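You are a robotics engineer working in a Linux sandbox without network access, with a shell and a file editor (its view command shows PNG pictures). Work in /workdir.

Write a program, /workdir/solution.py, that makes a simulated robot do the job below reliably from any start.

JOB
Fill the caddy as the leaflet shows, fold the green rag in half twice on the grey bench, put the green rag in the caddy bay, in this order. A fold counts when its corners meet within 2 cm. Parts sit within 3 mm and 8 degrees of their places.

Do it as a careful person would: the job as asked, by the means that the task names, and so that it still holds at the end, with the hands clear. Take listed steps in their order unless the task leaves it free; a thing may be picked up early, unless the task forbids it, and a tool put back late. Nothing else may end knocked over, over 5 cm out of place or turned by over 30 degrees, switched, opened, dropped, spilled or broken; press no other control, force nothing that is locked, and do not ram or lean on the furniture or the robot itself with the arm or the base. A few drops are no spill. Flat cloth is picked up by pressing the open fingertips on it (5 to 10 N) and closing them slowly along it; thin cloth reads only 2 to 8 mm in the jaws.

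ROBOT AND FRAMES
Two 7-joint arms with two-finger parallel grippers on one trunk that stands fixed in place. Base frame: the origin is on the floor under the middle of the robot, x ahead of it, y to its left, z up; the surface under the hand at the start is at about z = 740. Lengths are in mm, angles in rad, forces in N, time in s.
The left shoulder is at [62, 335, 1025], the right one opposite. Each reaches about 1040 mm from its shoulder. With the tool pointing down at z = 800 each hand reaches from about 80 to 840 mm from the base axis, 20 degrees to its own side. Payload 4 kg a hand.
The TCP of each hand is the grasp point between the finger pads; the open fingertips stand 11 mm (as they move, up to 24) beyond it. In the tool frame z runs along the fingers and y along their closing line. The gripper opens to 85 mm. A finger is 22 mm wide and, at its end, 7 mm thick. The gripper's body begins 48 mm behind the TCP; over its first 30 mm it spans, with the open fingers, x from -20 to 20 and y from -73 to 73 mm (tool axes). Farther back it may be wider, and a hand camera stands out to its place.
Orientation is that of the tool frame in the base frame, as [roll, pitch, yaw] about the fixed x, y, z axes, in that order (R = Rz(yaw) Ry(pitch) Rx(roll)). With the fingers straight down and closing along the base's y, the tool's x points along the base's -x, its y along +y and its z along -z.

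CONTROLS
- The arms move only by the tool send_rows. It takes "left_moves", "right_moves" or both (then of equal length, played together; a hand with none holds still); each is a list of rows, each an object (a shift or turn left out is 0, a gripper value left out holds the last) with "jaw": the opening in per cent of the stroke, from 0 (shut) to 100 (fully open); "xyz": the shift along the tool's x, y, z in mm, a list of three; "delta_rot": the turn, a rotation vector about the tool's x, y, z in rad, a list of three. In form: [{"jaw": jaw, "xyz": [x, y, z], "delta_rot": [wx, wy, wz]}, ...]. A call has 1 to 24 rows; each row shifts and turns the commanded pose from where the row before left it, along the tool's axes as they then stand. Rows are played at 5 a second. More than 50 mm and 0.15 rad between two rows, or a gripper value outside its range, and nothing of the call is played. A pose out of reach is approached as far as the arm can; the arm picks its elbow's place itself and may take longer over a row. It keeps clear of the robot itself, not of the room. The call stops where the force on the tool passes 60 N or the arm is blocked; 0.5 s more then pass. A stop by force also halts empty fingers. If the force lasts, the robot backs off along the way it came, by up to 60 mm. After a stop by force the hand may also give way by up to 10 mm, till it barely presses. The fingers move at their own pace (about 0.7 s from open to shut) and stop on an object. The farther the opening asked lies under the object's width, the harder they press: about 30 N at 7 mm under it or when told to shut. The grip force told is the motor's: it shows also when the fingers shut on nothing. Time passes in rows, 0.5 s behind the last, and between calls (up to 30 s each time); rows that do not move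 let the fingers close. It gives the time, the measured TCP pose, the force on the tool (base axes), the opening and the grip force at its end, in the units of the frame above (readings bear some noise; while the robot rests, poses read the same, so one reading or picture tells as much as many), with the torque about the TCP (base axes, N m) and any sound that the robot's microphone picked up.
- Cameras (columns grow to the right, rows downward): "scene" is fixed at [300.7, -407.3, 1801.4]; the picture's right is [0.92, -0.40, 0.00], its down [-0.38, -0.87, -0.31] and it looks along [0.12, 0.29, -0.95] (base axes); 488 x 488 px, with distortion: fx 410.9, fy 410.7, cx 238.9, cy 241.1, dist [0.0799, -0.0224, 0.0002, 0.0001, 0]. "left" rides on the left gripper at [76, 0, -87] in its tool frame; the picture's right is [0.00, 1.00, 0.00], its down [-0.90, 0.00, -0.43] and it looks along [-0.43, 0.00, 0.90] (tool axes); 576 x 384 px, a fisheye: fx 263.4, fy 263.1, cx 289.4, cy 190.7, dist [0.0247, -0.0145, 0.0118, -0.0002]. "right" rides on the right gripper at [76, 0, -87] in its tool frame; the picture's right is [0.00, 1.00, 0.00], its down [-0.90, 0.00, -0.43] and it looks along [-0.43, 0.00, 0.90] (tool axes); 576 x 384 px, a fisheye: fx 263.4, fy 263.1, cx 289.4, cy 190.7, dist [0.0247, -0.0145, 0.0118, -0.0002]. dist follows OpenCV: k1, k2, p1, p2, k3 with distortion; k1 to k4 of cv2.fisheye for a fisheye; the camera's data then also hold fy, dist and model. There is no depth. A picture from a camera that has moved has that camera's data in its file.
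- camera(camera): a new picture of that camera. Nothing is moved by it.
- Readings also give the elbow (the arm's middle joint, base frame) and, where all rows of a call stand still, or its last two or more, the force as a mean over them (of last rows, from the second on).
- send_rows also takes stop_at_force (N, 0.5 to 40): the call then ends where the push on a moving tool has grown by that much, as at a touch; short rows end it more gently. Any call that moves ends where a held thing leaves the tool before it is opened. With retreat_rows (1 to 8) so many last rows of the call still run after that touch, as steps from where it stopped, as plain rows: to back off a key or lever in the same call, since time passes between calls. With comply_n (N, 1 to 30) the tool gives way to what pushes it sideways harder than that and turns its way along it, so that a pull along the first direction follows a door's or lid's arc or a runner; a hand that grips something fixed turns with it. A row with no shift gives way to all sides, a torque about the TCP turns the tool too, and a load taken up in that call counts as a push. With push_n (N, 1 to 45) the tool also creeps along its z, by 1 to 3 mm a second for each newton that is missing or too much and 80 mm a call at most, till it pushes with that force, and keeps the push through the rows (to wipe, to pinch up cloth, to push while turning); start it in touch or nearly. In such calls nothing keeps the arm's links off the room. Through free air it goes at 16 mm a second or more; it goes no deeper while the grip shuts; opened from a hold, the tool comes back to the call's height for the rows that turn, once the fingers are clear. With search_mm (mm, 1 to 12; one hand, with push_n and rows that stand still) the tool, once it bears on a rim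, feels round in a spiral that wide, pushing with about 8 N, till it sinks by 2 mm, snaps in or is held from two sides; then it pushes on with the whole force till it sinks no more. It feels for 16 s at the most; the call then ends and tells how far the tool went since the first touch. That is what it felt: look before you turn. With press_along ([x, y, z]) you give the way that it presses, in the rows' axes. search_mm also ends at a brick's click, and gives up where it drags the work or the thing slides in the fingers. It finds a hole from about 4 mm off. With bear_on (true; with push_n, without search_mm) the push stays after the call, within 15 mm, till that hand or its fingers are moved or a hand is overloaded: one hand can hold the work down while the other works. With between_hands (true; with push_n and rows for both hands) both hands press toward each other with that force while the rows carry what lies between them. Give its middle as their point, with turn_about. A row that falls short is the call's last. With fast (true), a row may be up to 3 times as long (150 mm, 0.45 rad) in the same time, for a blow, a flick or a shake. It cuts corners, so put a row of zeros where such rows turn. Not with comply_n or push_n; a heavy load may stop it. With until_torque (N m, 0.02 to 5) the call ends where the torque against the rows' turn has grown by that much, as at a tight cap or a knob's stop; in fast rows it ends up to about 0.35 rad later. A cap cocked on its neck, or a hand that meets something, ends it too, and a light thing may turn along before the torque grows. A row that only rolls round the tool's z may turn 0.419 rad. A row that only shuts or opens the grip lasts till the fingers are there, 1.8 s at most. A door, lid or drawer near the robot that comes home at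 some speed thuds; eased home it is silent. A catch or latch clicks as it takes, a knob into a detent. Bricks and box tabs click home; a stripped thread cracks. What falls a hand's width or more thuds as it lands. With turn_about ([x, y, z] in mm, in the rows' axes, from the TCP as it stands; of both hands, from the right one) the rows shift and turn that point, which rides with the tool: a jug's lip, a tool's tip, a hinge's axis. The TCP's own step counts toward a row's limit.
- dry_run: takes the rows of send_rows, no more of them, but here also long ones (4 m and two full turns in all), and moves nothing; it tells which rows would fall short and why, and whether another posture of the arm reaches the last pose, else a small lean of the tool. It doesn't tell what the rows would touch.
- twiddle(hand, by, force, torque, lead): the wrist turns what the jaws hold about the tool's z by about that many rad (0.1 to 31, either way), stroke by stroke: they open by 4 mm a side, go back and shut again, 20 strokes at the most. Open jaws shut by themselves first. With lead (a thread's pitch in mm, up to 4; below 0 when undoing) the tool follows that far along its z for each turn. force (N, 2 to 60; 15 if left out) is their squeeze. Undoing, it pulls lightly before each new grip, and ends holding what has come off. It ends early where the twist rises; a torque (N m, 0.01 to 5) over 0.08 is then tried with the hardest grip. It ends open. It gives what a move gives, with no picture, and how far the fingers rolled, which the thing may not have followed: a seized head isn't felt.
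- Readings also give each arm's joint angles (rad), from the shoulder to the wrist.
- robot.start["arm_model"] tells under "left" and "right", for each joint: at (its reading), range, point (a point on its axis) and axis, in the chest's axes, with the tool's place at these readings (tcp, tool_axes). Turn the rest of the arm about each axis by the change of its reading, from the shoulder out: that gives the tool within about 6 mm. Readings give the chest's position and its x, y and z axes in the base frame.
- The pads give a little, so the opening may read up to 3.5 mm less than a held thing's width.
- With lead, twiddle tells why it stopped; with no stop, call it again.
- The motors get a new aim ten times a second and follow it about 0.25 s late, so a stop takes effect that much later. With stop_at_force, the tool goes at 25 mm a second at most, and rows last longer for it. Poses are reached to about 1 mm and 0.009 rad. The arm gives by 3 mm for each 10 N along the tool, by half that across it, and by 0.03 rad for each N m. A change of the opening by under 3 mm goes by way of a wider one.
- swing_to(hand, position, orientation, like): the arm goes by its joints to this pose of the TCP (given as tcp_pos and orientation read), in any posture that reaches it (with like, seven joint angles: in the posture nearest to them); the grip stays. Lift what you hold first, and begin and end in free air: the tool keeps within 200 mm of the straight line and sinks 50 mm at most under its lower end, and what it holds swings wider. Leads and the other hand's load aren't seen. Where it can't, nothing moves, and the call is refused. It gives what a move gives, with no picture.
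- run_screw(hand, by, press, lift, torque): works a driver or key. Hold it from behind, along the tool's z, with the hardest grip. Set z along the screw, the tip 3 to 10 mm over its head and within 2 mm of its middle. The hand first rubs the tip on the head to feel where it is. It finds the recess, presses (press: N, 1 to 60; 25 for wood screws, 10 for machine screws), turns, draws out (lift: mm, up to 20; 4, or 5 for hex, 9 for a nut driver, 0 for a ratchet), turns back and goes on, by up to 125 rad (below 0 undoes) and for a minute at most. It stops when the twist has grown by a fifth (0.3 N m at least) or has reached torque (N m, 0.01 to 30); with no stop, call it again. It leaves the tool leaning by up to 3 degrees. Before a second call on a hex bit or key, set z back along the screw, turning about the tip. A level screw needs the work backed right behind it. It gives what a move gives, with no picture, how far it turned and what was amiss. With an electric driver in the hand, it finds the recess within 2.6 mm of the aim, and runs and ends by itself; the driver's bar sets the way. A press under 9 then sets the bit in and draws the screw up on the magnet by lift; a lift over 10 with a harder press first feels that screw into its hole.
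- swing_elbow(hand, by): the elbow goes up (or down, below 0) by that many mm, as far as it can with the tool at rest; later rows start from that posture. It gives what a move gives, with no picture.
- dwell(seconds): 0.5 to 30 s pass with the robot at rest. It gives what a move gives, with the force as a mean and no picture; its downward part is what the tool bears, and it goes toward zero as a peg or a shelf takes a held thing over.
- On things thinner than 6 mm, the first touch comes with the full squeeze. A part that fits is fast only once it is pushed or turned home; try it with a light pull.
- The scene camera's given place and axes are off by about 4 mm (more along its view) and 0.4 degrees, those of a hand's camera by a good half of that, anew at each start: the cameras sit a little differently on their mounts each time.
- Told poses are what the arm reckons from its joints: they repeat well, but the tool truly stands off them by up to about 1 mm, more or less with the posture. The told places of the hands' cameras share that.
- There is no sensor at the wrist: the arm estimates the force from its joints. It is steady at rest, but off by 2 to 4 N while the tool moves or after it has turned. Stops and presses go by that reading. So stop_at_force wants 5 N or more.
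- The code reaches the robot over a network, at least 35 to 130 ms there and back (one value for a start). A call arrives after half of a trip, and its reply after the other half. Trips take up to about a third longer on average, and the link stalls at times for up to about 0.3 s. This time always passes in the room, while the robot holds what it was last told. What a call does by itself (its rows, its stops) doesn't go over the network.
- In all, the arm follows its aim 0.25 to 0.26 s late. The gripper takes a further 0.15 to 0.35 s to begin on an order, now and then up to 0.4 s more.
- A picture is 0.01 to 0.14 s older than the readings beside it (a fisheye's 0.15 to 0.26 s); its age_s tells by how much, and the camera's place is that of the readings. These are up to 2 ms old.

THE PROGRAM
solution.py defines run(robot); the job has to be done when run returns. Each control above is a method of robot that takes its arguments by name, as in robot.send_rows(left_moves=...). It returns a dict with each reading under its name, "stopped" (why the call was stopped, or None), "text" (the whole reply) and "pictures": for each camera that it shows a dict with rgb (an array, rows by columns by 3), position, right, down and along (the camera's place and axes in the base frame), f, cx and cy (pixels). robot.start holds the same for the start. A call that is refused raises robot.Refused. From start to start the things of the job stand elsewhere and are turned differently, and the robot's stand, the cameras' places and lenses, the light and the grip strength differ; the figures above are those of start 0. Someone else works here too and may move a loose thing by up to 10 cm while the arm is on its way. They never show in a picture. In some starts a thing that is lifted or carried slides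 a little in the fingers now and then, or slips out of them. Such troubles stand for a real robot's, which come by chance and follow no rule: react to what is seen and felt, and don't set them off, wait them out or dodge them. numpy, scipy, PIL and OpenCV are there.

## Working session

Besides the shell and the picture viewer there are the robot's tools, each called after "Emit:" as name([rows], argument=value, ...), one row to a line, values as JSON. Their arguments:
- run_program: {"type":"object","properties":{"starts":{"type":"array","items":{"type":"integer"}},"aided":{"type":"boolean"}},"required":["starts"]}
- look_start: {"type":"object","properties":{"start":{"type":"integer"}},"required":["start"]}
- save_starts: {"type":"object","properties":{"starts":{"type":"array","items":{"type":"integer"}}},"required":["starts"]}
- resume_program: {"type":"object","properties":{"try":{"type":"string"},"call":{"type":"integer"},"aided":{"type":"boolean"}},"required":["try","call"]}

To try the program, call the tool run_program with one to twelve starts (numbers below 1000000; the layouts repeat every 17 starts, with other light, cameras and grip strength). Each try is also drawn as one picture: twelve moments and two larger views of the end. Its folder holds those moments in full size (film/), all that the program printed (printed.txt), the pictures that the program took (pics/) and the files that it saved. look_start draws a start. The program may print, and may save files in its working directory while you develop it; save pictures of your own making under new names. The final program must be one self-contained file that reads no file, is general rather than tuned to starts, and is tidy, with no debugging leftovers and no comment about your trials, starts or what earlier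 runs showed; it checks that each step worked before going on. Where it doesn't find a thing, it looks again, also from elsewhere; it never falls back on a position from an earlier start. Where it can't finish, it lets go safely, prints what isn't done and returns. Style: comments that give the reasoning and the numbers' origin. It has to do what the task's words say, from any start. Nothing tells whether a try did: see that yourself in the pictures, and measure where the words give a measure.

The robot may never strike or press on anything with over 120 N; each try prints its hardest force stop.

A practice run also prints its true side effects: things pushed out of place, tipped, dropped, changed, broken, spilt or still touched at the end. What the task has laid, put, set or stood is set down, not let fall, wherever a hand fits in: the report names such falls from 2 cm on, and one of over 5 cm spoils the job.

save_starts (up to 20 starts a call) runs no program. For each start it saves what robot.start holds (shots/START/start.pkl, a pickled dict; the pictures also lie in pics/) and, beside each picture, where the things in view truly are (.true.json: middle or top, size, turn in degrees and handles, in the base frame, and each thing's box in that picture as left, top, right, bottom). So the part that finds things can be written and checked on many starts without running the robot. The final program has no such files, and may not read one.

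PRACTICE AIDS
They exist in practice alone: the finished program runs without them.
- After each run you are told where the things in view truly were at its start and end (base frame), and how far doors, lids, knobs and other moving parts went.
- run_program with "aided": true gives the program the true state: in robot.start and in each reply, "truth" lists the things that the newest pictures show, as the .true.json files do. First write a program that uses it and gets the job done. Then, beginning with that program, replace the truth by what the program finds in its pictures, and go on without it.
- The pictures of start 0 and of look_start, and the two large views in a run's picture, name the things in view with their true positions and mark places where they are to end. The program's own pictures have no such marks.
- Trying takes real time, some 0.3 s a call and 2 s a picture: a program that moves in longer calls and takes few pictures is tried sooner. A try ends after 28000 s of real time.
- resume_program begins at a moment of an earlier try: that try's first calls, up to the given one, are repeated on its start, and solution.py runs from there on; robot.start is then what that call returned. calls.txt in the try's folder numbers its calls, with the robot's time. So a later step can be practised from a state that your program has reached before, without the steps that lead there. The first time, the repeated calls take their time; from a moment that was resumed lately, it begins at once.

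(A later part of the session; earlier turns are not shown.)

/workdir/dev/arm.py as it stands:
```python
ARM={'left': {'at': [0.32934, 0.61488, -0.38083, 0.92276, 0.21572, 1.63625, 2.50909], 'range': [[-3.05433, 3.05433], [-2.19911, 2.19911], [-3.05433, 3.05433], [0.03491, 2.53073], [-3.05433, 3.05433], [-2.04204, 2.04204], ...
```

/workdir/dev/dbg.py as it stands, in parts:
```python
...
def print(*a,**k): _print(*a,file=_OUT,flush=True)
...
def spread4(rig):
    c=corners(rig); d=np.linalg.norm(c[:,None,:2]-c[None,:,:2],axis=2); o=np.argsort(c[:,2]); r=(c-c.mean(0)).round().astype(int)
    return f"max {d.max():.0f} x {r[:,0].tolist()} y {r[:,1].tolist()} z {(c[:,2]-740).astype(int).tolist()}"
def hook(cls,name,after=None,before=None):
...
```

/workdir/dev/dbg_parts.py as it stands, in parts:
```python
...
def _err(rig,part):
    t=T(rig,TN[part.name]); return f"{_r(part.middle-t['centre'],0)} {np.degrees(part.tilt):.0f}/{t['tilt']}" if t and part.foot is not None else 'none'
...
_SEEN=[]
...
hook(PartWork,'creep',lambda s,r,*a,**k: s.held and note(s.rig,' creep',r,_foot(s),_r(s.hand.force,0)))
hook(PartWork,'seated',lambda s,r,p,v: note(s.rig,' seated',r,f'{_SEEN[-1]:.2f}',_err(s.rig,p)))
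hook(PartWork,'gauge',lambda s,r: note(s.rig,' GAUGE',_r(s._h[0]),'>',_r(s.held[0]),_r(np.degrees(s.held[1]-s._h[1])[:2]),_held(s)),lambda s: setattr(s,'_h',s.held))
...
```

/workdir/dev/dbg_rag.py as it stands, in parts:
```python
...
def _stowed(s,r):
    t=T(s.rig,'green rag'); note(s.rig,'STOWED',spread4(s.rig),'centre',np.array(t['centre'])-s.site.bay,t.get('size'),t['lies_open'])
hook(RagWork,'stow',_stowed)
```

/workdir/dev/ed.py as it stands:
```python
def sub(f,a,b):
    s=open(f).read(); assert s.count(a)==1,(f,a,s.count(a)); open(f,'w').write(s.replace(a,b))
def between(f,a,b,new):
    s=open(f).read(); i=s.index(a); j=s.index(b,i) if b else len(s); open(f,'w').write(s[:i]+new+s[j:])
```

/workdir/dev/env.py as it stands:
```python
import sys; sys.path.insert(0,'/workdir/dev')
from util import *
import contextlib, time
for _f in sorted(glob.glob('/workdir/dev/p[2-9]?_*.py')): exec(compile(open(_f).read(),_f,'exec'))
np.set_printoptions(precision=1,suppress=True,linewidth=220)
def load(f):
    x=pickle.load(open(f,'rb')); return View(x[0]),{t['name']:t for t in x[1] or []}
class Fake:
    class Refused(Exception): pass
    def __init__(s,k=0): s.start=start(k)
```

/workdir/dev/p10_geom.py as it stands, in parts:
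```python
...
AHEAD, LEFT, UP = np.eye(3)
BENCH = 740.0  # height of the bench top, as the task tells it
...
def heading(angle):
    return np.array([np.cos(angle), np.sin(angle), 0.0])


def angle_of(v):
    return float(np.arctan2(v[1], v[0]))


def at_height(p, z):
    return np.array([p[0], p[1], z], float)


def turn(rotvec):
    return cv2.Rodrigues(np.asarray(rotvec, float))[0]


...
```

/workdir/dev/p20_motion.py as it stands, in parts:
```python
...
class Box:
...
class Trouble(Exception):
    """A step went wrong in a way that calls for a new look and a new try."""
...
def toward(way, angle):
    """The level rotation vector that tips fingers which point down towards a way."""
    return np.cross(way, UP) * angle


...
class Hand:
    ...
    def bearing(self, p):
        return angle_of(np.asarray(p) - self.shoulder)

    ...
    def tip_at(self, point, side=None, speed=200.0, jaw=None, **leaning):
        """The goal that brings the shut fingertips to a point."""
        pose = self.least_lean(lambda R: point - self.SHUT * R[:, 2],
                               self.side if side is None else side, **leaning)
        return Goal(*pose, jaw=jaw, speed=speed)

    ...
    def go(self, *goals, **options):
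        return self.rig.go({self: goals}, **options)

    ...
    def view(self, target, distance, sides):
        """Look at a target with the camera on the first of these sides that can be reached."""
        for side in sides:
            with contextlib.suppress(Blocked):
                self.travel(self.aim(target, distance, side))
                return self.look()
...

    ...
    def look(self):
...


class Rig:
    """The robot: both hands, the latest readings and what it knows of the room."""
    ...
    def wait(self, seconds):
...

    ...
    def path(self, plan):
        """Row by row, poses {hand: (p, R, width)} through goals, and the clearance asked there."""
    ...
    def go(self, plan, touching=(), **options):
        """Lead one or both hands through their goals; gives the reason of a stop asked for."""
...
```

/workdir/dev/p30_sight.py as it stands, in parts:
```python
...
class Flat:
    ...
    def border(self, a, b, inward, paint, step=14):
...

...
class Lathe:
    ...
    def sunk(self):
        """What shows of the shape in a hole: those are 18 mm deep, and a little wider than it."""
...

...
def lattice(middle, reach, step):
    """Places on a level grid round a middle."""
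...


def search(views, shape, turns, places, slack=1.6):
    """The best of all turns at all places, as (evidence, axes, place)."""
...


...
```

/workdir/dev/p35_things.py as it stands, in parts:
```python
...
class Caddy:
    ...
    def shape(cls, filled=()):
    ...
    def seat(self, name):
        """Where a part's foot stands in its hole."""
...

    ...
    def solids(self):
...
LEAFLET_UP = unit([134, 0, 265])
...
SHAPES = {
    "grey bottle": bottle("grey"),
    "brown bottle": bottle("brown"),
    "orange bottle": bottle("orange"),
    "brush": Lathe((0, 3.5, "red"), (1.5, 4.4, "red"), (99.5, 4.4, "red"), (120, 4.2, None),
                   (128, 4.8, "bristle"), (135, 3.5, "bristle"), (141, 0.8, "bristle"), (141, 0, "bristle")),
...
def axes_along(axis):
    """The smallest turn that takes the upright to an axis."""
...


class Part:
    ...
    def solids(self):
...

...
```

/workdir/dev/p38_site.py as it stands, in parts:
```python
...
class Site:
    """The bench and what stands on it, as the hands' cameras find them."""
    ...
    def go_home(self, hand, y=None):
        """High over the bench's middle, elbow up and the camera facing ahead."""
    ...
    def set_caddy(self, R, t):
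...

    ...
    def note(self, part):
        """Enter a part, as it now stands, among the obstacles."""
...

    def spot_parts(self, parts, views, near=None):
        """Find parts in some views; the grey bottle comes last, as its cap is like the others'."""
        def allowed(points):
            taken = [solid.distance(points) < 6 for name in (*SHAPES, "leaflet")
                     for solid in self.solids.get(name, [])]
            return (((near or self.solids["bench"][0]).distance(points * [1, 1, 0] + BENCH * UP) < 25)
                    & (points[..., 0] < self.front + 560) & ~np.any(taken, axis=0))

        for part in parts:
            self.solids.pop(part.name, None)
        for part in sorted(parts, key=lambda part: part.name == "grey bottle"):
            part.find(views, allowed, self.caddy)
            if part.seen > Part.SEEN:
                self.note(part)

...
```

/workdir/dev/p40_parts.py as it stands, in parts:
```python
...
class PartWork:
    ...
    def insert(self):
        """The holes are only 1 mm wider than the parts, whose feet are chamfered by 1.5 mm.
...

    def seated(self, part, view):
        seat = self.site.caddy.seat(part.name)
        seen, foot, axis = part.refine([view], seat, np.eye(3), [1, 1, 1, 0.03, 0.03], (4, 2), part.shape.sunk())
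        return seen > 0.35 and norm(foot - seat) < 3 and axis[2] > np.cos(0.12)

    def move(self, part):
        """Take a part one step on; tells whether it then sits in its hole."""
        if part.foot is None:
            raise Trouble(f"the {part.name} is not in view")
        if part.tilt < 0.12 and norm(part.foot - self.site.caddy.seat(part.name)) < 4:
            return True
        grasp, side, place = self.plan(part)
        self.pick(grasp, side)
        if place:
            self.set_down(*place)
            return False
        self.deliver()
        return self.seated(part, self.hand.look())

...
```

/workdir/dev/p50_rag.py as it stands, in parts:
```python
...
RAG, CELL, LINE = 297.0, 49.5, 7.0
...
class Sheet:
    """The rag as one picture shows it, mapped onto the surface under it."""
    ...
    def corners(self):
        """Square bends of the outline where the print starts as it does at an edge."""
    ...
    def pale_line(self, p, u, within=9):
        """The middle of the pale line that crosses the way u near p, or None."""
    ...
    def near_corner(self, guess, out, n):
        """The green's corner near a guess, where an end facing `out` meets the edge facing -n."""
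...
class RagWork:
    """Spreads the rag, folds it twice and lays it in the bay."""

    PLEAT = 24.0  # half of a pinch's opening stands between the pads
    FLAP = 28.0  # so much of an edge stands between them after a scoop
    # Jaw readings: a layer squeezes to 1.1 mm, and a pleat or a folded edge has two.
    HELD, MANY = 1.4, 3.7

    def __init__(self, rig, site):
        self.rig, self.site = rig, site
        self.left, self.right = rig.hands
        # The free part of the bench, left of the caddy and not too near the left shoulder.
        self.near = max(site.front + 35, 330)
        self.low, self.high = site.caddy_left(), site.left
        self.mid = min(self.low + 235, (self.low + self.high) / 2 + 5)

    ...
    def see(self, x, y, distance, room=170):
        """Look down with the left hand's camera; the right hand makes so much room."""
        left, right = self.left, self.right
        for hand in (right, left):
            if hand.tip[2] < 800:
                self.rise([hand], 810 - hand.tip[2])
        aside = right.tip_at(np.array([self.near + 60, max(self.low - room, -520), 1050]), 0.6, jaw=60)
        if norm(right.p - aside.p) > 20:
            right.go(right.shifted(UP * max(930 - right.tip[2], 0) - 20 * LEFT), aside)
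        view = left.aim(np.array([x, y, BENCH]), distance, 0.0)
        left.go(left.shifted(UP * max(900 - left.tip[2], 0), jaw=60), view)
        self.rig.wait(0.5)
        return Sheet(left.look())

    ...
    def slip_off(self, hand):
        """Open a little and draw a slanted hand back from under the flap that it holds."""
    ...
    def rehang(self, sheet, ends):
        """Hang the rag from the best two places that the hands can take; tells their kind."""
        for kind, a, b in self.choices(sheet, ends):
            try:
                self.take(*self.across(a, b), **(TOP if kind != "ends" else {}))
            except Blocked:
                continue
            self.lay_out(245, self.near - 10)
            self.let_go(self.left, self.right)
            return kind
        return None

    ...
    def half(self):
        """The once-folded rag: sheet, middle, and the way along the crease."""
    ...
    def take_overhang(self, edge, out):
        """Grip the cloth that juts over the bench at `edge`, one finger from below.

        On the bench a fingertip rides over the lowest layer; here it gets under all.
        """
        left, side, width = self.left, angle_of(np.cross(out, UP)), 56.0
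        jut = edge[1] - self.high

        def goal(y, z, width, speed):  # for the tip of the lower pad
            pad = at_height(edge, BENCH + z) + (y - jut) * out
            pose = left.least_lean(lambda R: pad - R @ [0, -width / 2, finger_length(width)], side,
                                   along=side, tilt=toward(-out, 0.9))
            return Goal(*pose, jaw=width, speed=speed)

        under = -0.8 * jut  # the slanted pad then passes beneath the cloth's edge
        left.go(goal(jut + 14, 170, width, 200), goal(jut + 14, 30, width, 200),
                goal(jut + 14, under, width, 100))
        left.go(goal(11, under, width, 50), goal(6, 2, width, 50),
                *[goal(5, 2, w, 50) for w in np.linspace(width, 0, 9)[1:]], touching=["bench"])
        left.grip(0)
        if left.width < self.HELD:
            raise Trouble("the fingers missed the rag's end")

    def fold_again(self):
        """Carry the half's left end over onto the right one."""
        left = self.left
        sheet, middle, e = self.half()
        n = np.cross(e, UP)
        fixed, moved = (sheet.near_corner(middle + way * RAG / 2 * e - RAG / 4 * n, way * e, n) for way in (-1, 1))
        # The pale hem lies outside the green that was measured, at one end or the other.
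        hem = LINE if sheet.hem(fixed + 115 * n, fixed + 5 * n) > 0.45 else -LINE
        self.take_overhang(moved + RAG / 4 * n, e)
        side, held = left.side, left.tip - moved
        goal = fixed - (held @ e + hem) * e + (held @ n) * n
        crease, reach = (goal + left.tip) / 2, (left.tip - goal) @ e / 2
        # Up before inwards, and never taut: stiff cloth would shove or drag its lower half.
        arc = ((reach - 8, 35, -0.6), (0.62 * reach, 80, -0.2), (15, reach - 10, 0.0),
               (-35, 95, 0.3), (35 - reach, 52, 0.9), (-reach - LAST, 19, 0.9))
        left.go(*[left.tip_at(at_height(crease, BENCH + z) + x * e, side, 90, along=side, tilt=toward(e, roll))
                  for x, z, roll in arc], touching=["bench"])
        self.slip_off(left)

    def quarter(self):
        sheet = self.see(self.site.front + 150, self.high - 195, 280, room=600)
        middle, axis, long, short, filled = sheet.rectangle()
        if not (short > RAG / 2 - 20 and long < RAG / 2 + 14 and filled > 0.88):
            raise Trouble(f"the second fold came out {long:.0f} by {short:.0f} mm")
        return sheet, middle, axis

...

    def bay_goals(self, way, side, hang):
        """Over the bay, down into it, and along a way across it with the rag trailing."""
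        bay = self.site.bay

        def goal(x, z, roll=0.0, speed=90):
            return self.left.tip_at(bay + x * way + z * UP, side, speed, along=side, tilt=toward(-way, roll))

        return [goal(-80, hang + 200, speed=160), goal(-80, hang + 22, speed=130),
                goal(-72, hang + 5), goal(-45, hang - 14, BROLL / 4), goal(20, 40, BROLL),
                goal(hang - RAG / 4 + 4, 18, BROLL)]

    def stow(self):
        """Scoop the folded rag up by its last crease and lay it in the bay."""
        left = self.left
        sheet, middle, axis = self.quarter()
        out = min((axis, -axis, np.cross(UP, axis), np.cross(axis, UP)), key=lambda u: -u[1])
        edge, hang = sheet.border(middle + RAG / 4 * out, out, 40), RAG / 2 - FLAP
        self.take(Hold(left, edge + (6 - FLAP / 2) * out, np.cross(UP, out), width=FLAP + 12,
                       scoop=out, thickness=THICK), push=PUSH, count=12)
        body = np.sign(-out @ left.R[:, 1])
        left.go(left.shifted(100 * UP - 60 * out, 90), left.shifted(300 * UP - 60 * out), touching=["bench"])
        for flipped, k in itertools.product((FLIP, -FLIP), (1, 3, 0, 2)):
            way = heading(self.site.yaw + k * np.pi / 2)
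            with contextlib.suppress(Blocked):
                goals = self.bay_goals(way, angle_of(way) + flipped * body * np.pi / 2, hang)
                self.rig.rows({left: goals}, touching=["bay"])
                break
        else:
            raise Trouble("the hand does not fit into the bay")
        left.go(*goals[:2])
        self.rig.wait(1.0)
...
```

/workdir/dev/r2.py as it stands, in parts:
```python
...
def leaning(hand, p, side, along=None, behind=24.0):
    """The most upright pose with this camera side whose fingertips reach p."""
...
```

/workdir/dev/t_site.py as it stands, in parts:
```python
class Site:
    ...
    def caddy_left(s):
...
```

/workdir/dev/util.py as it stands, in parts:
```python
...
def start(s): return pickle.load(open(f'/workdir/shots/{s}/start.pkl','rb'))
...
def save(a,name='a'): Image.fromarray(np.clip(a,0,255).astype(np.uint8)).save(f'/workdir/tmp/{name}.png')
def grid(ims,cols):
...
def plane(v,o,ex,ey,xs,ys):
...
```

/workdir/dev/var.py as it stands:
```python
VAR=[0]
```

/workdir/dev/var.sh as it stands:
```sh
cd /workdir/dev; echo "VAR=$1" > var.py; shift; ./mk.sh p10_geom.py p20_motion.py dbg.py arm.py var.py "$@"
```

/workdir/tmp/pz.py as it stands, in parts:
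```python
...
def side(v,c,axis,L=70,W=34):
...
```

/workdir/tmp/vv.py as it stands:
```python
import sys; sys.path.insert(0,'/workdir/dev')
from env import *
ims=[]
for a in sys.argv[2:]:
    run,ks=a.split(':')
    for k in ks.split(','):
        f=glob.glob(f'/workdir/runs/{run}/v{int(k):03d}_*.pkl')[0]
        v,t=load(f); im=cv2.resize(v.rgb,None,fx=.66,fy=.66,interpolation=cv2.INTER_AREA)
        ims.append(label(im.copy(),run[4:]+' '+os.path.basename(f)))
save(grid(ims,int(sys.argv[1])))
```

```bash
cd /workdir/dev; export OMP_NUM_THREADS=1; cp p50_rag.py old/p50_rag_v2.py; cat > /workdir/tmp/e.py <<'E'
import sys; sys.path.insert(0,'/workdir/dev')
from ed import *
f='/workdir/dev/p40_parts.py'
between(f,'    def seated(self, part, view):','    def move(self, part):','')
sub(f,"return self.seated(part, self.hand.look())","""return self.site.seated(part, self.hand.look()) or self.site.seated(
            part, self.hand.view(part.middle, 280, self.hand.bearing(part.foot) + np.array([0.7, 0, -0.7])))""")
f='/workdir/dev/p38_site.py'
sub(f,'    def spot_parts(self','''    def seated(self, part, *views):
        """Whether a part shows in its hole, which leaves it no room to be 3 mm or 8 degrees off."""
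        places = [lattice(self.caddy.seat(part.name) + z * UP, 2, 1) for z in (-1.5, 0, 1.5)]
        return search(views, part.shape.sunk(), [np.eye(3)], np.vstack(places), 2)[0] > 0.3

    def spot_parts(self''')
f='/workdir/dev/dbg_parts.py'
sub(f,"hook(PartWork,'seated',lambda s,r,p,v: note(s.rig,' seated',r,f'{_SEEN[-1]:.2f}',_err(s.rig,p)))","hook(Site,'seated',lambda s,r,p,*v: r or note(s.rig,' NOT seated',p.name,_err(s.rig,p)))")
f='/workdir/dev/p50_rag.py'
sub(f,'self.low, self.high = site.caddy_left(), site.left','self.low, self.high = site.caddy.left, site.left')
sub(f,'''        self.rig.wait(0.5)
        return Sheet(left.look())''','''        return Sheet(left.look())''')
sub(f,', **(TOP if kind != "ends" else {}))',')')
between(f,'    def fold_again(self):','    def quarter(self):','''    def rolled(self, point, way, roll, side, speed=90):
        """The goal for the left fingertips at a point, with the wrist tipped along a way."""
        return self.left.tip_at(point, side, speed, along=side, tilt=toward(-way, roll))

    def fold_again(self):
        """Fold the half so that all its four end layers jut over the bench's side.

        Only there can they be gripped together. So the end that juts now is
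        taken, the other end is drawn into its place, and the first is laid on it.
        """
        left = self.left
        sheet, middle, e = self.half()
        n = np.cross(e, UP)
        free, taken = (sheet.near_corner(middle + way * RAG / 2 * e - RAG / 4 * n, way * e, n) for way in (-1, 1))
        # The pale hem lies outside the green that was measured, at one end or the other.
        hem = LINE if sheet.hem(free + 115 * n, free + 5 * n) > 0.45 else -LINE
        self.take_overhang(taken + RAG / 4 * n, e)
        depth, across = (taken - left.tip) @ e, (left.tip - taken) @ n
        length = (left.tip - free) @ e + max(hem, 0)
        edge = np.array([self.site.front + 50 + across, self.high, BENCH])

        def at(y, z, roll, speed=90):
            return self.rolled(edge + y * LEFT + z * UP, LEFT, roll, 0.0, speed)

        left.go(at(10, 60, 0.6), at(20, 200, 0.0, 130), at(45, length + 25, 0.0, 130), touching=["bench"])
        end = self.JUT - length
        left.go(at(35, length - 60, 0.0), at(-70, 160, -0.2), at(end + 45, 75, -0.5), at(end + 6, 28, -0.7))
        crease = self.JUT - RAG / 2
        # Up before inwards, and never taut: stiff cloth would shove or drag its lower half.
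        left.go(at(end + 16, 45, -0.6), at(crease - 75, 82, -0.2), at(crease - 15, 113, 0.0))
        corner = Sheet(left.look()).near_corner(edge + self.JUT * LEFT - across * AHEAD, LEFT, AHEAD)
        edge = at_height(corner, BENCH) + across * AHEAD + (hem - depth) * LEFT
        left.go(at(-88, 95, 0.3), at(-35, 52, 0.9), at(LAST, 19, 0.9), touching=["bench"])
        self.slip_off(left)

''')
sub(f,"self.high - 195, 280","self.high - 50, 280")
between(f,'    def bay_goals(self',None,'''    def bay_goals(self, way, side, hang):
        """Over the bay, down into it, and along a way across it with the rag trailing."""
        def at(x, z, roll=0.0, speed=90):
            return self.rolled(self.site.caddy.bay + x * way + z * UP, way, roll, side, speed)

        return [at(-80, hang + 170, speed=160), at(-80, hang + 22, speed=130), at(-72, hang + 5),
                at(-45, hang - 14, BROLL / 4), at(20, 40, BROLL), at(hang - RAG / 4 + 4, 18, BROLL)]

    def stow(self):
        """Take the folded rag by its four end layers and lay it in the bay."""
        left = self.left
        sheet, middle, axis = self.quarter()
        out = min((axis, -axis, np.cross(UP, axis), np.cross(axis, UP)), key=lambda u: -u[1])
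        self.take_overhang(sheet.border(middle + RAG / 4 * out, out, 40), out)
        hang = (left.tip - sheet.border(middle - RAG / 4 * out, -out, 40)) @ out
        left.go(self.rolled(left.tip + 55 * UP, out, 0.6, left.side), left.tip_at(left.tip + 300 * UP),
                touching=["bench"])
        for k, flip in itertools.product((1, 3, 0, 2), (1, -1)):
            way = heading(self.site.caddy.yaw + k * np.pi / 2)
            with contextlib.suppress(Blocked):
                goals = self.bay_goals(way, angle_of(way) + flip * np.pi / 2, hang)
                self.rig.rows({left: goals}, touching=["bay"])
                break
        else:
            raise Trouble("the hand does not fit into the bay")
        left.go(*goals[:2])
        self.rig.wait(1.0)
        left.go(*goals[2:], touching=["bay"])
        self.slip_off(left)
''')
sub(f,'''    FLAP = 28.0  # so much of an edge stands between them after a scoop
''','''    JUT = 26.0  # how far an end that is to be gripped juts over the bench's side
''')
E
python /workdir/tmp/e.py
python - <<'E'
import pickle,numpy as np
L=pickle.load(open('/workdir/tmp/lay.pkl','rb'))
rows=[]
for s in range(17):
    t=L[s]; b=t['grey bench']; c=b.get('top',b.get('centre'))
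    rows.append([c[0],c[1],*t['paint caddy']['centre'][:2],t['paint caddy']['yaw'],*t['paint caddy leaflet']['centre'][:2],t['paint caddy leaflet']['yaw']])
open('/workdir/dev/t_site.py','w').write('_LAY='+str(np.array(rows).astype(int).tolist())+'''
def virtual_fill(site):
    site.filled=list(SHAPES); site.set_caddy(site.caddy.R,site.caddy.t)
def true_site(rig,k):
    bx,by,cx,cy,ca,lx,ly,la=_LAY[k]; site=Site(rig)
    site.front,site.left,site.wall=bx-415,by+620,by-620
    site.solids.update({"bench":[Box([bx,by,700],[830,1240,40])],"wall":[Box([700,site.wall-50,0],[2000,100,2500])],"next table":[Box([site.front+645,site.left+405,700],[800,800,40])]})
    site.set_caddy(turn(UP*np.radians(ca)),np.array([cx,cy,740.])); virtual_fill(site)
    R=turn(UP*np.radians(la+90)); f=np.array([lx,ly,740.])-R[:,0]*67; leaning=R@axes_along(LEAFLET_UP)
    site.solids["leaflet"]=[Box(f+20*leaning[:,0],[40,420,297],leaning),Box(f+120*R[:,0],[150,420,100],R)]
    return site
''')
for s,r in enumerate(rows): print(s,'F',r[0]-415,'L',r[1]+620,r[2:], L[s]['green rag']['centre'])
E
cat > t_stow.py <<'E'
LAST,BROLL=VAR[:2]
def run(robot):
    robot.start.setdefault('arm_model',ARM)
    rig=Rig(robot)
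    try:
        site=true_site(rig,15); w=RagWork(rig,site)
        hook(RagWork,'take_overhang',lambda s,r,*a,**k: note(rig,'taken',s.left.width,corners(rig)-s.left.tip))
        hook(Sheet,'near_corner',lambda s,r,*a,**k: note(rig,'corner',r,corners(rig).tolist()))
        w.fold_again(); w.stow(); site.go_home(rig.left); rig.left.look(); note(rig,'END',spread4(rig))
    except Trouble as e: note(rig,'TROUBLE',e)
    except Exception: print(_tb.format_exc()[-900:])
E
sed -i 's/s.site.bay/s.site.caddy.bay/' dbg_rag.py
./var.sh "[4,0.8]" p30_sight.py p35_things.py p38_site.py p50_rag.py dbg_rag.py t_site.py t_stow.py
```

```text
0 F 310.0 L 600.0 [492.0, -81.0, -95.0, 811.0, -142.0, -83.0] [520.0, 229.0, 759.0]
1 F 360.0 L 550.0 [553.0, -85.0, 72.0, 873.0, -187.0, -80.0] [531.0, 202.0, 760.0]
2 F 360.0 L 550.0 [552.0, 28.0, 104.0, 870.0, -170.0, -71.0] [517.0, 232.0, 771.0]
3 F 260.0 L 450.0 [438.0, -218.0, 102.0, 762.0, -254.0, -90.0] [492.0, 45.0, 761.0]
4 F 210.0 L 600.0 [414.0, -33.0, 79.0, 701.0, -119.0, -96.0] [429.0, 209.0, 768.0]
5 F 360.0 L 450.0 [495.0, -194.0, 78.0, 813.0, -254.0, -79.0] [534.0, 106.0, 768.0]
6 F 360.0 L 550.0 [551.0, -118.0, -97.0, 847.0, -185.0, -100.0] [518.0, 212.0, 764.0]
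7 F 310.0 L 500.0 [503.0, -161.0, 74.0, 818.0, -218.0, -100.0] [503.0, 131.0, 761.0]
8 F 360.0 L 500.0 [525.0, -154.0, 66.0, 852.0, -236.0, -95.0] [505.0, 169.0, 763.0]
9 F 310.0 L 500.0 [487.0, -159.0, 96.0, 739.0, -217.0, -86.0] [528.0, 107.0, 758.0]
10 F 260.0 L 400.0 [469.0, -215.0, -79.0, 762.0, -331.0, -86.0] [450.0, 39.0, 764.0]
11 F 360.0 L 500.0 [535.0, -97.0, -99.0, 825.0, -234.0, -91.0] [552.0, 155.0, 762.0]
12 F 310.0 L 550.0 [489.0, -94.0, 72.0, 779.0, -157.0, -92.0] [503.0, 232.0, 765.0]
13 F 210.0 L 550.0 [386.0, -133.0, 111.0, 710.0, -179.0, -76.0] [415.0, 176.0, 764.0]
14 F 360.0 L 450.0 [512.0, -195.0, -91.0, 857.0, -284.0, -96.0] [501.0, 127.0, 763.0]
15 F 360.0 L 550.0 [530.0, -130.0, 178.0, 853.0, -194.0, -90.0] [539.0, 184.0, 759.0]
16 F 360.0 L 500.0 [547.0, -159.0, -97.0, 853.0, -209.0, -107.0] [552.0, 158.0, 764.0]
```

Emit:
resume_program(try="033_start15", call=101, aided=true)

```text
start 15: the program ran to its end; ended at 327 s after 33 calls; force stops 0; side effects: none; picture: runs/044_start15/film.png
truly, at the start (base frame, mm): paint caddy middle [530.0, -130.0, 757.0], turned 178.0 degrees; orange dropper bottle middle [611.0, -354.0, 779.0], turned 115.0 degrees; brown dropper bottle middle [606.0, -607.0, 779.0], turned 170.0 degrees; grey dropper bottle middle [417.0, -558.0, 779.0], turned 130.0 degrees; yellow pigment jar middle [669.0, -472.0, 761.0], turned -139.0 degrees; white rinsing cup middle [393.0, -398.0, 768.0], turned 77.0 degrees; red stippling brush middle [510.0, -435.0, 818.0], turned -90.0 degrees; green rag middle [539.0, 184.0, 759.0], its own corners [[556.0, 240.0, 746.0], [454.0, 213.0, 743.0], [617.0, 201.0, 762.0], [638.0, 213.0, 741.0]], 25% lying open; grey bench top [775.0, -70.0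, 740.0], turned -90.0 degrees; caddy bay top [468.0, -128.0, 746.0], turned 178.0 degrees; bottle board middle [515.0, -435.0, 753.0], turned -90.0 degrees; paint caddy leaflet middle [853.0, -194.0, 873.0], turned -90.0 degrees
truly, at the end (base frame, mm): paint caddy middle [529.0, -127.0, 757.0], turned 177.0 degrees; orange dropper bottle middle [611.0, -354.0, 779.0], turned 115.0 degrees; brown dropper bottle middle [606.0, -607.0, 779.0], turned 170.0 degrees; grey dropper bottle middle [417.0, -558.0, 779.0], turned 130.0 degrees; yellow pigment jar middle [669.0, -472.0, 761.0], turned -139.0 degrees; white rinsing cup middle [393.0, -398.0, 768.0], turned 77.0 degrees; red stippling brush middle [510.0, -435.0, 818.0], turned -90.0 degrees; green rag middle [466.0, -119.0, 755.0], its own corners [[532.0, -34.0, 747.0], [532.0, -220.0, 762.0], [542.0, -43.0, 754.0], [521.0, -50.0, 751.0]], 31% lying open; grey bench top [775.0, -70.0, 740.0], turned -90.0 degrees; caddy bay top [467.0, -124.0, 746.0], turned 177.0 degrees; bottle board middle [515.0, -435.0, 753.0], turned -90.0 degrees
```

```bash
cd /workdir; cat $(ls -d runs/* | tail -1)/out.txt | cut -c1-250
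```

```text
[3 v1 t=257] HALF top-bottom [[4, -4], [3, -5]] z [1, 8, -9, -8] [298.  145.6   0.9]
[3 v1 t=257] corner [430.6 291.6 742. ] [[435.0, 282.0, 741.0], [431.0, 286.0, 748.0], [451.0, 579.0, 731.0], [454.0, 574.0, 732.0]]
[3 v1 t=257] corner [448.3 575.  742. ] [[435.0, 282.0, 741.0], [431.0, 286.0, 748.0], [451.0, 579.0, 731.0], [454.0, 574.0, 732.0]]
[6 v1 t=265] taken 4.1 [[ -88.2 -268.9   -3.9]
 [ -91.2 -264.9    3.1]
 [ -71.2   31.1    9.1]
 [ -67.2   25.1    5.1]]
[12 v2 t=279] corner [403. 567. 740.] [[411.0, 580.0, 733.0], [404.0, 575.0, 732.0], [413.0, 415.0, 877.0], [428.0, 442.0, 860.0]]
[13 v2 t=282] held 2.4 moved-fixed [-11, 15, -22] max 29 x [-2, -8, -4, 16] y [10, 5, -3, -12] z [-7, -8, 25, 5]
[15 v2 t=285] off moved-fixed [-14, 14, -13] max 28 x [-4, -10, -1, 14] y [10, 5, -4, -10] z [-9, -10, 2, 5]
[18 v3 t=289] QUARTER [155.  146.1   0.9] moved-fixed [-14, 14, -13] max 28 x [-4, -10, -1, 14] y [10, 5, -4, -10] z [-9, -10, 2, 5]
[21 v3 t=298] taken 13.3 [[-57.7  35.   10.7]
 [-58.7  25.  -20.3]
 [-65.7  20.    7.7]
 [-42.7  13.    3.7]]
[26 v3 t=314] held 4.4 moved-fixed [-6, -84, 5] max 203 x [2, -8, 14, -8] y [60, -144, 50, 34] z [37, 33, 29, 31]
[28 v3 t=317] off moved-fixed [0, -80, 2] max 186 x [0, 0, 10, -11] y [53, -133, 44, 37] z [7, 22, 14, 11]
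[28 v3 t=317] STOWED max 186 x [0, 0, 10, -11] y [53, -133, 44, 37] z [7, 22, 14, 11] centre [-2.   8.8  9. ] None 0.31
[33 v4 t=327] END max 186 x [0, 0, 10, -11] y [53, -133, 44, 37] z [7, 22, 14, 11]
```

```bash
cd /workdir/tmp; python vv.py 2 044_start15:1,2,3,4; ls ../runs/044_start15/film; python - <<'E'
import json
for l in open('/workdir/runs/044_start15/log.jsonl'):
    r=json.loads(l); t=[x for x in r.get('truth') or [] if x['name']=='green rag']
    print(r['n'],r['control'],r['clock'],r['left_tcp_pos'],r['left_gripper_width'],r['left_force'],[[int(v) for v in c] for c in t[0]['own_corners']] if t else '')
E
```

```text
00_0s.png
01_25s.png
02_46s.png
03_64s.png
04_84s.png
05_106s.png
06_139s.png
07_165s.png
08_206s.png
09_244s.png
10_289s.png
11_327s.png
1 send_rows 255.6 [463.6, 449.5, 951.0] 60.4 [-1.1, -0.4, 1.1] [[435, 282, 741], [431, 286, 748], [451, 579, 731], [454, 574, 732]]
2 dwell 256.6 [463.6, 449.5, 951.1] 60.4 [-1.1, -0.4, 1.5] [[435, 282, 741], [431, 286, 748], [451, 579, 731], [454, 574, 732]]Traceback (most recent call last):
  File "<stdin>", line 4, in <module>
KeyError: 'clock'
```

View /workdir/tmp/a.png

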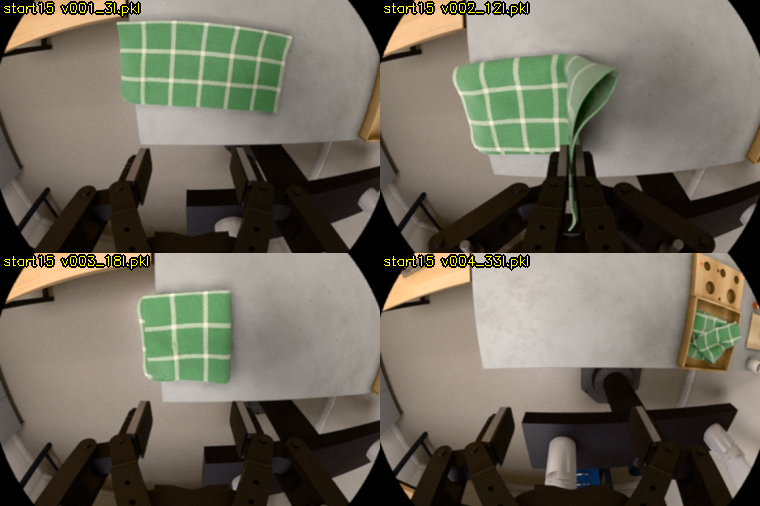

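```bash
cd /workdir/dev; export OMP_NUM_THREADS=1; cat > /workdir/tmp/e.py <<'E'
import sys; sys.path.insert(0,'/workdir/dev')
from ed import *
f='/workdir/dev/p50_rag.py'
between(f,"        free, taken = (sheet.near_corner","        def at(y, z, roll, speed=90):",'''        free, taken = (sheet.near_corner(middle + way * RAG / 2 * e - RAG / 4 * n, way * e, n) for way in (-1, 1))
        # The pale hem lies outside the green that was measured, at one end or the other.
        hem = LINE * (sheet.hem(free + 115 * n, free + 5 * n) > 0.45)
        self.take_overhang(taken + ACROSS * n, e)
        length, across = (left.tip - free) @ e + hem, (left.tip - taken) @ n
        edge = np.array([self.site.front + 55 + across, self.high, BENCH])

''')
between(f,"        corner = Sheet(left.look())","        self.slip_off(left)",'''        # The jutting end droops, so its place is told by the last pale line on the bench.
        sheet, inset = Sheet(left.look(), BENCH + 6), CELL - LINE / 2 + hem
        line = sheet.pale_line(edge + (self.JUT - inset) * LEFT - 25 * AHEAD, LEFT, 18)
        if line is None:
            raise Trouble("the rag's end does not lie where it was drawn to")
        near = sheet.border(line + (25 - across) * AHEAD, -AHEAD, 24)
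        edge = at_height(near, BENCH) + across * AHEAD + (inset + length - RAG) * LEFT
        print('LINE',line,near,inset,length,across)
        left.go(at(-88, 100, 0.3), at(-38, 70, 0.7), at(-6, 42, 0.9), at(LAST, 19, 0.9), touching=["bench"])
''')
sub(f,"UP)), 56.0","UP)), 80.0")
sub(f,"under = -0.8 * jut  #","under = -0.8 * jut - 16  #")
sub(f,"""left.go(goal(jut + 14, 170, width, 200), goal(jut + 14, 30, width, 200),
                goal(jut + 14, under, width, 100))""","""left.go(goal(jut + 22, 170, width, 200), goal(jut + 22, 30, width, 200),
                goal(jut + 22, under, width, 100))""")
sub(f,"np.linspace(width, 0, 9)[1:]","np.linspace(width, 0, 11)[1:]")
sub(f,"self.take_overhang(sheet.border(middle + RAG / 4 * out, out, 40), out)","aside = (ACROSS - RAG / 4) * np.cross(out, UP)\n        self.take_overhang(sheet.border(middle + RAG / 4 * out, out, 40) + aside, out)")
sub(f,"self.site.caddy.bay + x * way + z * UP, way","self.site.caddy.bay + x * way + (ACROSS - RAG / 4) * heading(side) + z * UP, way")
E
python /workdir/tmp/e.py; sed -i 's/LAST,BROLL=VAR\[:2\]/LAST,BROLL,ACROSS=VAR[:3]/; /near_corner/d' t_stow.py
./var.sh "[2,0.8,54]" p30_sight.py p35_things.py p38_site.py p50_rag.py dbg_rag.py t_site.py t_stow.py
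```

```text
(no output)
```

Emit:
resume_program(try="033_start15", call=101, aided=true)

```text
start 15: the program ran to its end; ended at 329 s after 33 calls; force stops 0; side effects: none; picture: runs/045_start15/film.png
truly, at the start (base frame, mm): paint caddy middle [530.0, -130.0, 757.0], turned 178.0 degrees; orange dropper bottle middle [611.0, -354.0, 779.0], turned 115.0 degrees; brown dropper bottle middle [606.0, -607.0, 779.0], turned 170.0 degrees; grey dropper bottle middle [417.0, -558.0, 779.0], turned 130.0 degrees; yellow pigment jar middle [669.0, -472.0, 761.0], turned -139.0 degrees; white rinsing cup middle [393.0, -398.0, 768.0], turned 77.0 degrees; red stippling brush middle [510.0, -435.0, 818.0], turned -90.0 degrees; green rag middle [539.0, 184.0, 759.0], its own corners [[556.0, 240.0, 746.0], [454.0, 213.0, 743.0], [617.0, 201.0, 762.0], [638.0, 213.0, 741.0]], 25% lying open; grey bench top [775.0, -70.0, 740.0], turned -90.0 degrees; caddy bay top [468.0, -128.0, 746.0], turned 178.0 degrees; bottle board middle [515.0, -435.0, 753.0], turned -90.0 degrees; paint caddy leaflet middle [853.0, -194.0, 873.0], turned -90.0 degrees
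truly, at the end (base frame, mm): paint caddy middle [529.0, -129.0, 757.0], turned 178.0 degrees; orange dropper bottle middle [611.0, -354.0, 779.0], turned 115.0 degrees; brown dropper bottle middle [606.0, -607.0, 779.0], turned 170.0 degrees; grey dropper bottle middle [417.0, -558.0, 779.0], turned 130.0 degrees; yellow pigment jar middle [669.0, -472.0, 761.0], turned -139.0 degrees; white rinsing cup middle [393.0, -398.0, 768.0], turned 77.0 degrees; red stippling brush middle [510.0, -435.0, 818.0], turned -90.0 degrees; green rag middle [465.0, -117.0, 752.0], its own corners [[518.0, -39.0, 760.0], [530.0, -57.0, 767.0], [540.0, -45.0, 755.0], [535.0, -51.0, 756.0]], 28% lying open; grey bench top [775.0, -70.0, 740.0], turned -90.0 degrees; caddy bay top [467.0, -127.0, 746.0], turned 178.0 degrees; bottle board middle [515.0, -435.0, 753.0], turned -90.0 degrees
```

```bash
cd /workdir; d=$(ls -d runs/* | tail -1); cat $d/out.txt | cut -c1-250; cd tmp; python vv.py 3 ${d#runs/}:2,3,4
```

```text
[3 v1 t=257] HALF top-bottom [[4, -4], [3, -5]] z [1, 8, -9, -8] [297.9 145.7   0.9]
[6 v1 t=266] taken 4.4 [[ -67.9 -269.3   -3.9]
 [ -70.9 -265.3    2.1]
 [ -50.9   29.7   15.1]
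 [ -48.9   20.7    9.1]]
LINE [444.9 534.  740. ] [401. 534. 740.] 46.0 265.38292729597333 54.939282642322425
[13 v2 t=283] held 2.4 moved-fixed [3, 11, -36] max 22 x [7, -4, -3, 0] y [10, 2, 0, -12] z [-8, -9, 32, 24]
[15 v2 t=286] off moved-fixed [6, 10, -10] max 19 x [8, -3, -7, 1] y [9, 1, -3, -6] z [-6, -8, 3, 3]
[18 v3 t=290] QUARTER [161.7 147.4   0.9] moved-fixed [6, 10, -10] max 19 x [8, -3, -7, 1] y [9, 1, -3, -6] z [-6, -8, 3, 3]
[21 v3 t=299] taken 8.8 [[-35.   26.3  18. ]
 [-44.   24.3   3. ]
 [-53.   17.3  13. ]
 [-46.   14.3  11. ]]
[26 v3 t=315] held 4.4 moved-fixed [-9, -8, 22] max 22 x [-8, 0, 6, 4] y [2, -10, 10, -2] z [49, 48, 21, 33]
[28 v3 t=318] off moved-fixed [-14, 0, 8] max 23 x [-13, -1, 9, 4] y [9, -9, 3, -3] z [20, 27, 15, 16]
[28 v3 t=318] STOWED max 23 x [-13, -1, 9, 4] y [9, -9, 3, -3] z [20, 27, 15, 16] centre [-3.  10.8  6. ] None 0.28
[33 v4 t=329] END max 23 x [-13, -1, 9, 4] y [9, -9, 3, -3] z [20, 27, 15, 16]
```

View /workdir/tmp/a.png

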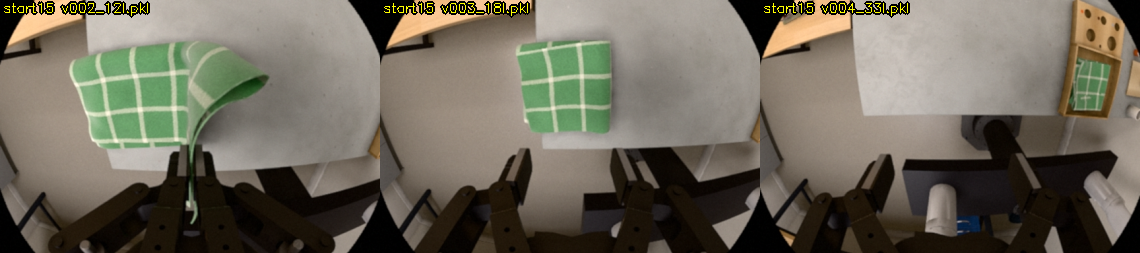

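```bash
cd /workdir/tmp; python - <<'E'
import sys; sys.path.insert(0,'/workdir/dev')
from env import *
im=np.array(Image.open('/workdir/runs/045_start15/film.png').convert('RGB')); print(im.shape)
f=glob.glob('/workdir/runs/045_start15/v004*')[0]; v,t=load(f); print(t['green rag'])
f=glob.glob('/workdir/runs/045_start15/v003*')[0]; v3,t=load(f)
a=plane(v,[467,-127,755],-LEFT,-AHEAD,np.arange(-130,130,.5),np.arange(-130,130,.5)); b=plane(v3,[480,500,750],-LEFT,-AHEAD,np.arange(-130,130,.5),np.arange(-130,130,.5))
save(grid([b,a],2))
E
```

```text
(1000, 1280, 3)
{'name': 'green rag', 'centre': [465.0, -117.0, 752.0], 'corners': [[400.0, -41.0, 747.0], [390.0, -188.0, 747.0], [539.0, -190.0, 755.0], [540.0, -45.0, 755.0]], 'top_z': 770.0, 'own_corners': [[518.0, -39.0, 760.0], [530.0, -57.0, 767.0], [540.0, -45.0, 755.0], [535.0, -51.0, 756.0]], 'lies_open': 0.28}
```

View /workdir/tmp/a.png

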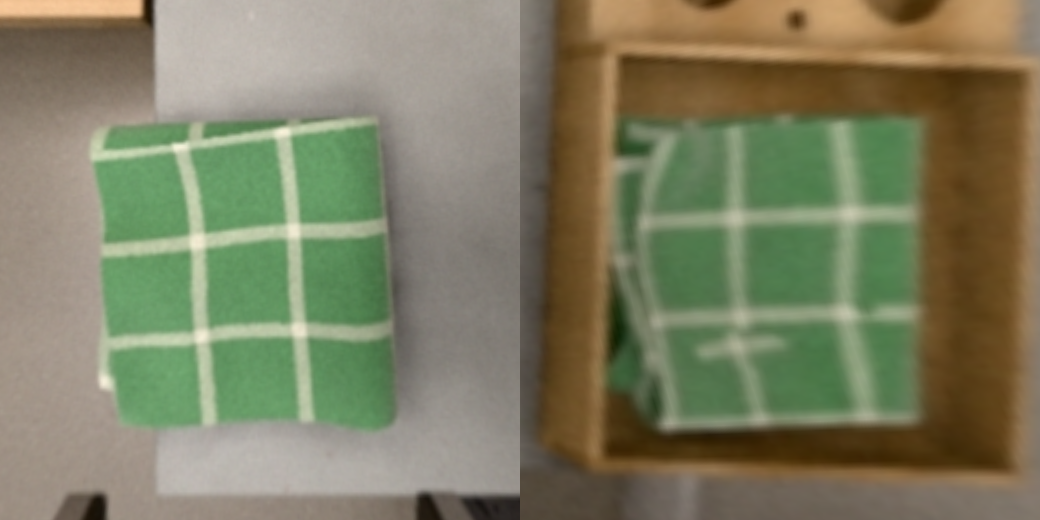

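```bash
cd /workdir/dev; export OMP_NUM_THREADS=1; cp p50_rag.py old/p50_rag_Z.py; cat > /workdir/tmp/e.py <<'E'
import sys; sys.path.insert(0,'/workdir/dev')
from ed import *
f='/workdir/dev/p50_rag.py'
between(f,"    def fold_again(self):","    def quarter(self):",'''    def fold_again(self):
        """Carry the half's left end over onto the right one.

        It is first drawn out so far that the new crease comes to jut over the
        bench's side: only there can all four layers be gripped as they lie.
        """
        left = self.left
        sheet, middle, e = self.half()
        n = np.cross(e, UP)
        free, taken = (sheet.near_corner(middle + way * RAG / 2 * e - RAG / 4 * n, way * e, n) for way in (-1, 1))
        # The pale hem lies outside the green that was measured, at one end or the other.
        hem = LINE * (sheet.hem(free + 115 * n, free + 5 * n) > 0.45)
        self.take_overhang(taken + ACROSS * n, e)
        side, across, length = left.side, (left.tip - taken) @ n, (left.tip - free) @ e + hem
        origin = at_height(left.tip + e * (self.high - left.tip[1]) / e[1], BENCH)

        def at(y, z, roll, speed=90):
            return self.rolled(origin + y * e + z * UP, e, roll, side, speed)

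        left.go(at(15, 35, 0.7), at(DRAW, 95, 0.3), at(60, 108, 0.1), at(self.JUT + 10, 110, 0.0), touching=["bench"])
        guess = origin + (self.JUT - RAG / 2) * e - across * n
        free = Sheet(left.look()).near_corner(guess, -e, n)
        print('FREE',free,guess,corners(self.rig).tolist())
        origin = at_height(free, BENCH) + across * n + (RAG - length - hem) * e
        left.go(at(88, 98, -0.3), at(38, 62, -0.8), at(6, 36, -0.9), at(-LAST, 19, -0.9), touching=["bench"])
        self.slip_off(left)

''')
between(f,'    def bay_goals(self',None,'''    def bay_goals(self, way, side, hang):
        """Down behind the bay's wall, and along a way over it and across the bay, the rag trailing."""
        def at(x, z, roll=0.0, speed=90):
            return self.rolled(self.site.caddy.bay + x * way + z * UP, way, roll, side, speed)

        return [at(-125, hang + 170, speed=160), at(-125, hang + 12, speed=130), at(-85, hang + 5),
                at(-40, hang - 22, BROLL / 3), at(15, 48, BROLL), at(hang - RAG / 4 + 8, 18, BROLL)]

    def stow(self):
        """Take the folded rag by its last crease and lay it in the bay."""
        left = self.left
        sheet, middle, axis = self.quarter()
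        out = min((axis, -axis, np.cross(UP, axis), np.cross(axis, UP)), key=lambda u: -u[1])
        self.take_overhang(sheet.border(middle + RAG / 4 * out, out, 40), out)
        hang = (left.tip - sheet.border(middle - RAG / 4 * out, -out, 40)) @ out
        left.go(self.rolled(left.tip + 55 * UP, out, 0.6, left.side), left.tip_at(left.tip + 300 * UP),
                touching=["bench"])
        ways = sorted((heading(self.site.caddy.yaw + k * np.pi / 2) for k in (1, -1)), key=lambda u: u @ heading(-0.5))
        for flip, way in itertools.product((-1, 1), ways):
            with contextlib.suppress(Blocked):
                goals = self.bay_goals(way, angle_of(way) + flip * np.pi / 2, hang)
                self.rig.rows({left: goals}, touching=["bay"])
                break
        else:
            raise Trouble("the hand does not fit into the bay")
        left.go(*goals[:2])
        self.rig.wait(1.0)
        left.go(*goals[2:], touching=["bay"])
        self.slip_off(left)
''')
E
python /workdir/tmp/e.py; sed -i 's/LAST,BROLL,ACROSS=VAR\[:3\]/LAST,BROLL,ACROSS,DRAW=VAR[:4]/' t_stow.py
./var.sh "[2,0.8,62,100]" p30_sight.py p35_things.py p38_site.py p50_rag.py dbg_rag.py t_site.py t_stow.py
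```

```text
(no output)
```

Emit:
resume_program(try="033_start15", call=101, aided=true)

```text
start 15: the program ran to its end; ended at 309 s after 25 calls; force stops 0; side effects: none; picture: runs/046_start15/film.png
truly, at the start (base frame, mm): paint caddy middle [530.0, -130.0, 757.0], turned 178.0 degrees; orange dropper bottle middle [611.0, -354.0, 779.0], turned 115.0 degrees; brown dropper bottle middle [606.0, -607.0, 779.0], turned 170.0 degrees; grey dropper bottle middle [417.0, -558.0, 779.0], turned 130.0 degrees; yellow pigment jar middle [669.0, -472.0, 761.0], turned -139.0 degrees; white rinsing cup middle [393.0, -398.0, 768.0], turned 77.0 degrees; red stippling brush middle [510.0, -435.0, 818.0], turned -90.0 degrees; green rag middle [539.0, 184.0, 759.0], its own corners [[556.0, 240.0, 746.0], [454.0, 213.0, 743.0], [617.0, 201.0, 762.0], [638.0, 213.0, 741.0]], 25% lying open; grey bench top [775.0, -70.0, 740.0], turned -90.0 degrees; caddy bay top [468.0, -128.0, 746.0], turned 178.0 degrees; bottle board middle [515.0, -435.0, 753.0], turned -90.0 degrees; paint caddy leaflet middle [853.0, -194.0, 873.0], turned -90.0 degrees
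truly, at the end (base frame, mm): paint caddy middle [529.0, -129.0, 757.0], turned 178.0 degrees; orange dropper bottle middle [611.0, -354.0, 779.0], turned 115.0 degrees; brown dropper bottle middle [606.0, -607.0, 779.0], turned 170.0 degrees; grey dropper bottle middle [417.0, -558.0, 779.0], turned 130.0 degrees; yellow pigment jar middle [669.0, -472.0, 761.0], turned -139.0 degrees; white rinsing cup middle [393.0, -398.0, 768.0], turned 77.0 degrees; red stippling brush middle [510.0, -435.0, 818.0], turned -90.0 degrees; green rag middle [472.0, -116.0, 752.0], its own corners [[403.0, -191.0, 747.0], [409.0, -197.0, 751.0], [408.0, -194.0, 754.0], [407.0, -165.0, 752.0]], 26% lying open; grey bench top [775.0, -70.0, 740.0], turned -90.0 degrees; caddy bay top [467.0, -126.0, 746.0], turned 178.0 degrees; bottle board middle [515.0, -435.0, 753.0], turned -90.0 degrees; paint caddy leaflet middle [853.0, -194.0, 873.0], turned -90.0 degrees
```

```bash
cd /workdir; d=$(ls -d runs/* | tail -1); cat $d/out.txt | cut -c1-250; cd tmp; python vv.py 3 ${d#runs/}:2,3,4
```

```text
[3 v1 t=257] HALF top-bottom [[4, -4], [3, -5]] z [1, 8, -9, -8] [297.9 145.6   0.9]
[6 v1 t=267] taken 3.6 [[ -76.3 -268.7   -5.3]
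 [ -79.3 -264.7    1.7]
 [ -59.3   30.3   10.7]
 [ -58.3   23.3    4.7]]
FREE [437.3 433.8 740. ] [440.1 431.1 740. ] [[442.0, 425.0, 741.0], [439.0, 429.0, 747.0], [450.0, 592.0, 871.0], [453.0, 592.0, 857.0]]
[10 v2 t=274] held 2.7 moved-fixed [0, -14, -19] max 21 x [1, -1, -2, 2] y [-9, -5, 3, 12] z [1, 9, 27, 21]
[12 v2 t=278] off moved-fixed [-1, -10, -6] max 17 x [1, -2, -2, 3] y [-6, -3, -1, 11] z [1, 3, 8, 8]
[15 v3 t=281] QUARTER [151.7 144.1   0.9] moved-fixed [-1, -10, -6] max 17 x [1, -2, -2, 3] y [-6, -3, -1, 11] z [1, 3, 8, 8]
[18 v3 t=290] taken 6.0 [[ -70.9 -125.5   -3.6]
 [ -72.9 -122.5   -1.6]
 [ -71.9 -121.5    1.4]
 [ -64.9 -106.5    2.4]]
[23 v3 t=306] held 3.6 moved-fixed [-2, -12, -4] max 27 x [-4, 3, 1, 1] y [-3, -9, -7, 18] z [7, 11, 13, 12]
  !25 STOP stopped in row 6 (left hand): the held thing left the tool; the commanded pose is now the measured one
[25 v3 t=309] TROUBLE stopped in row 6 (left hand): the held thing left the tool; the commanded pose is now the measured oneTraceback (most recent call last):
  File "/workdir/tmp/vv.py", line 7, in <module>
    f=glob.glob(f'/workdir/runs/{run}/v{int(k):03d}_*.pkl')[0]
      ~~~~~~~~~~~~~~~~~~~~~~~~~~~~~~~~~~~~~~~~~~~~~~~~~~~~~^^^
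IndexError: list index out of range
```

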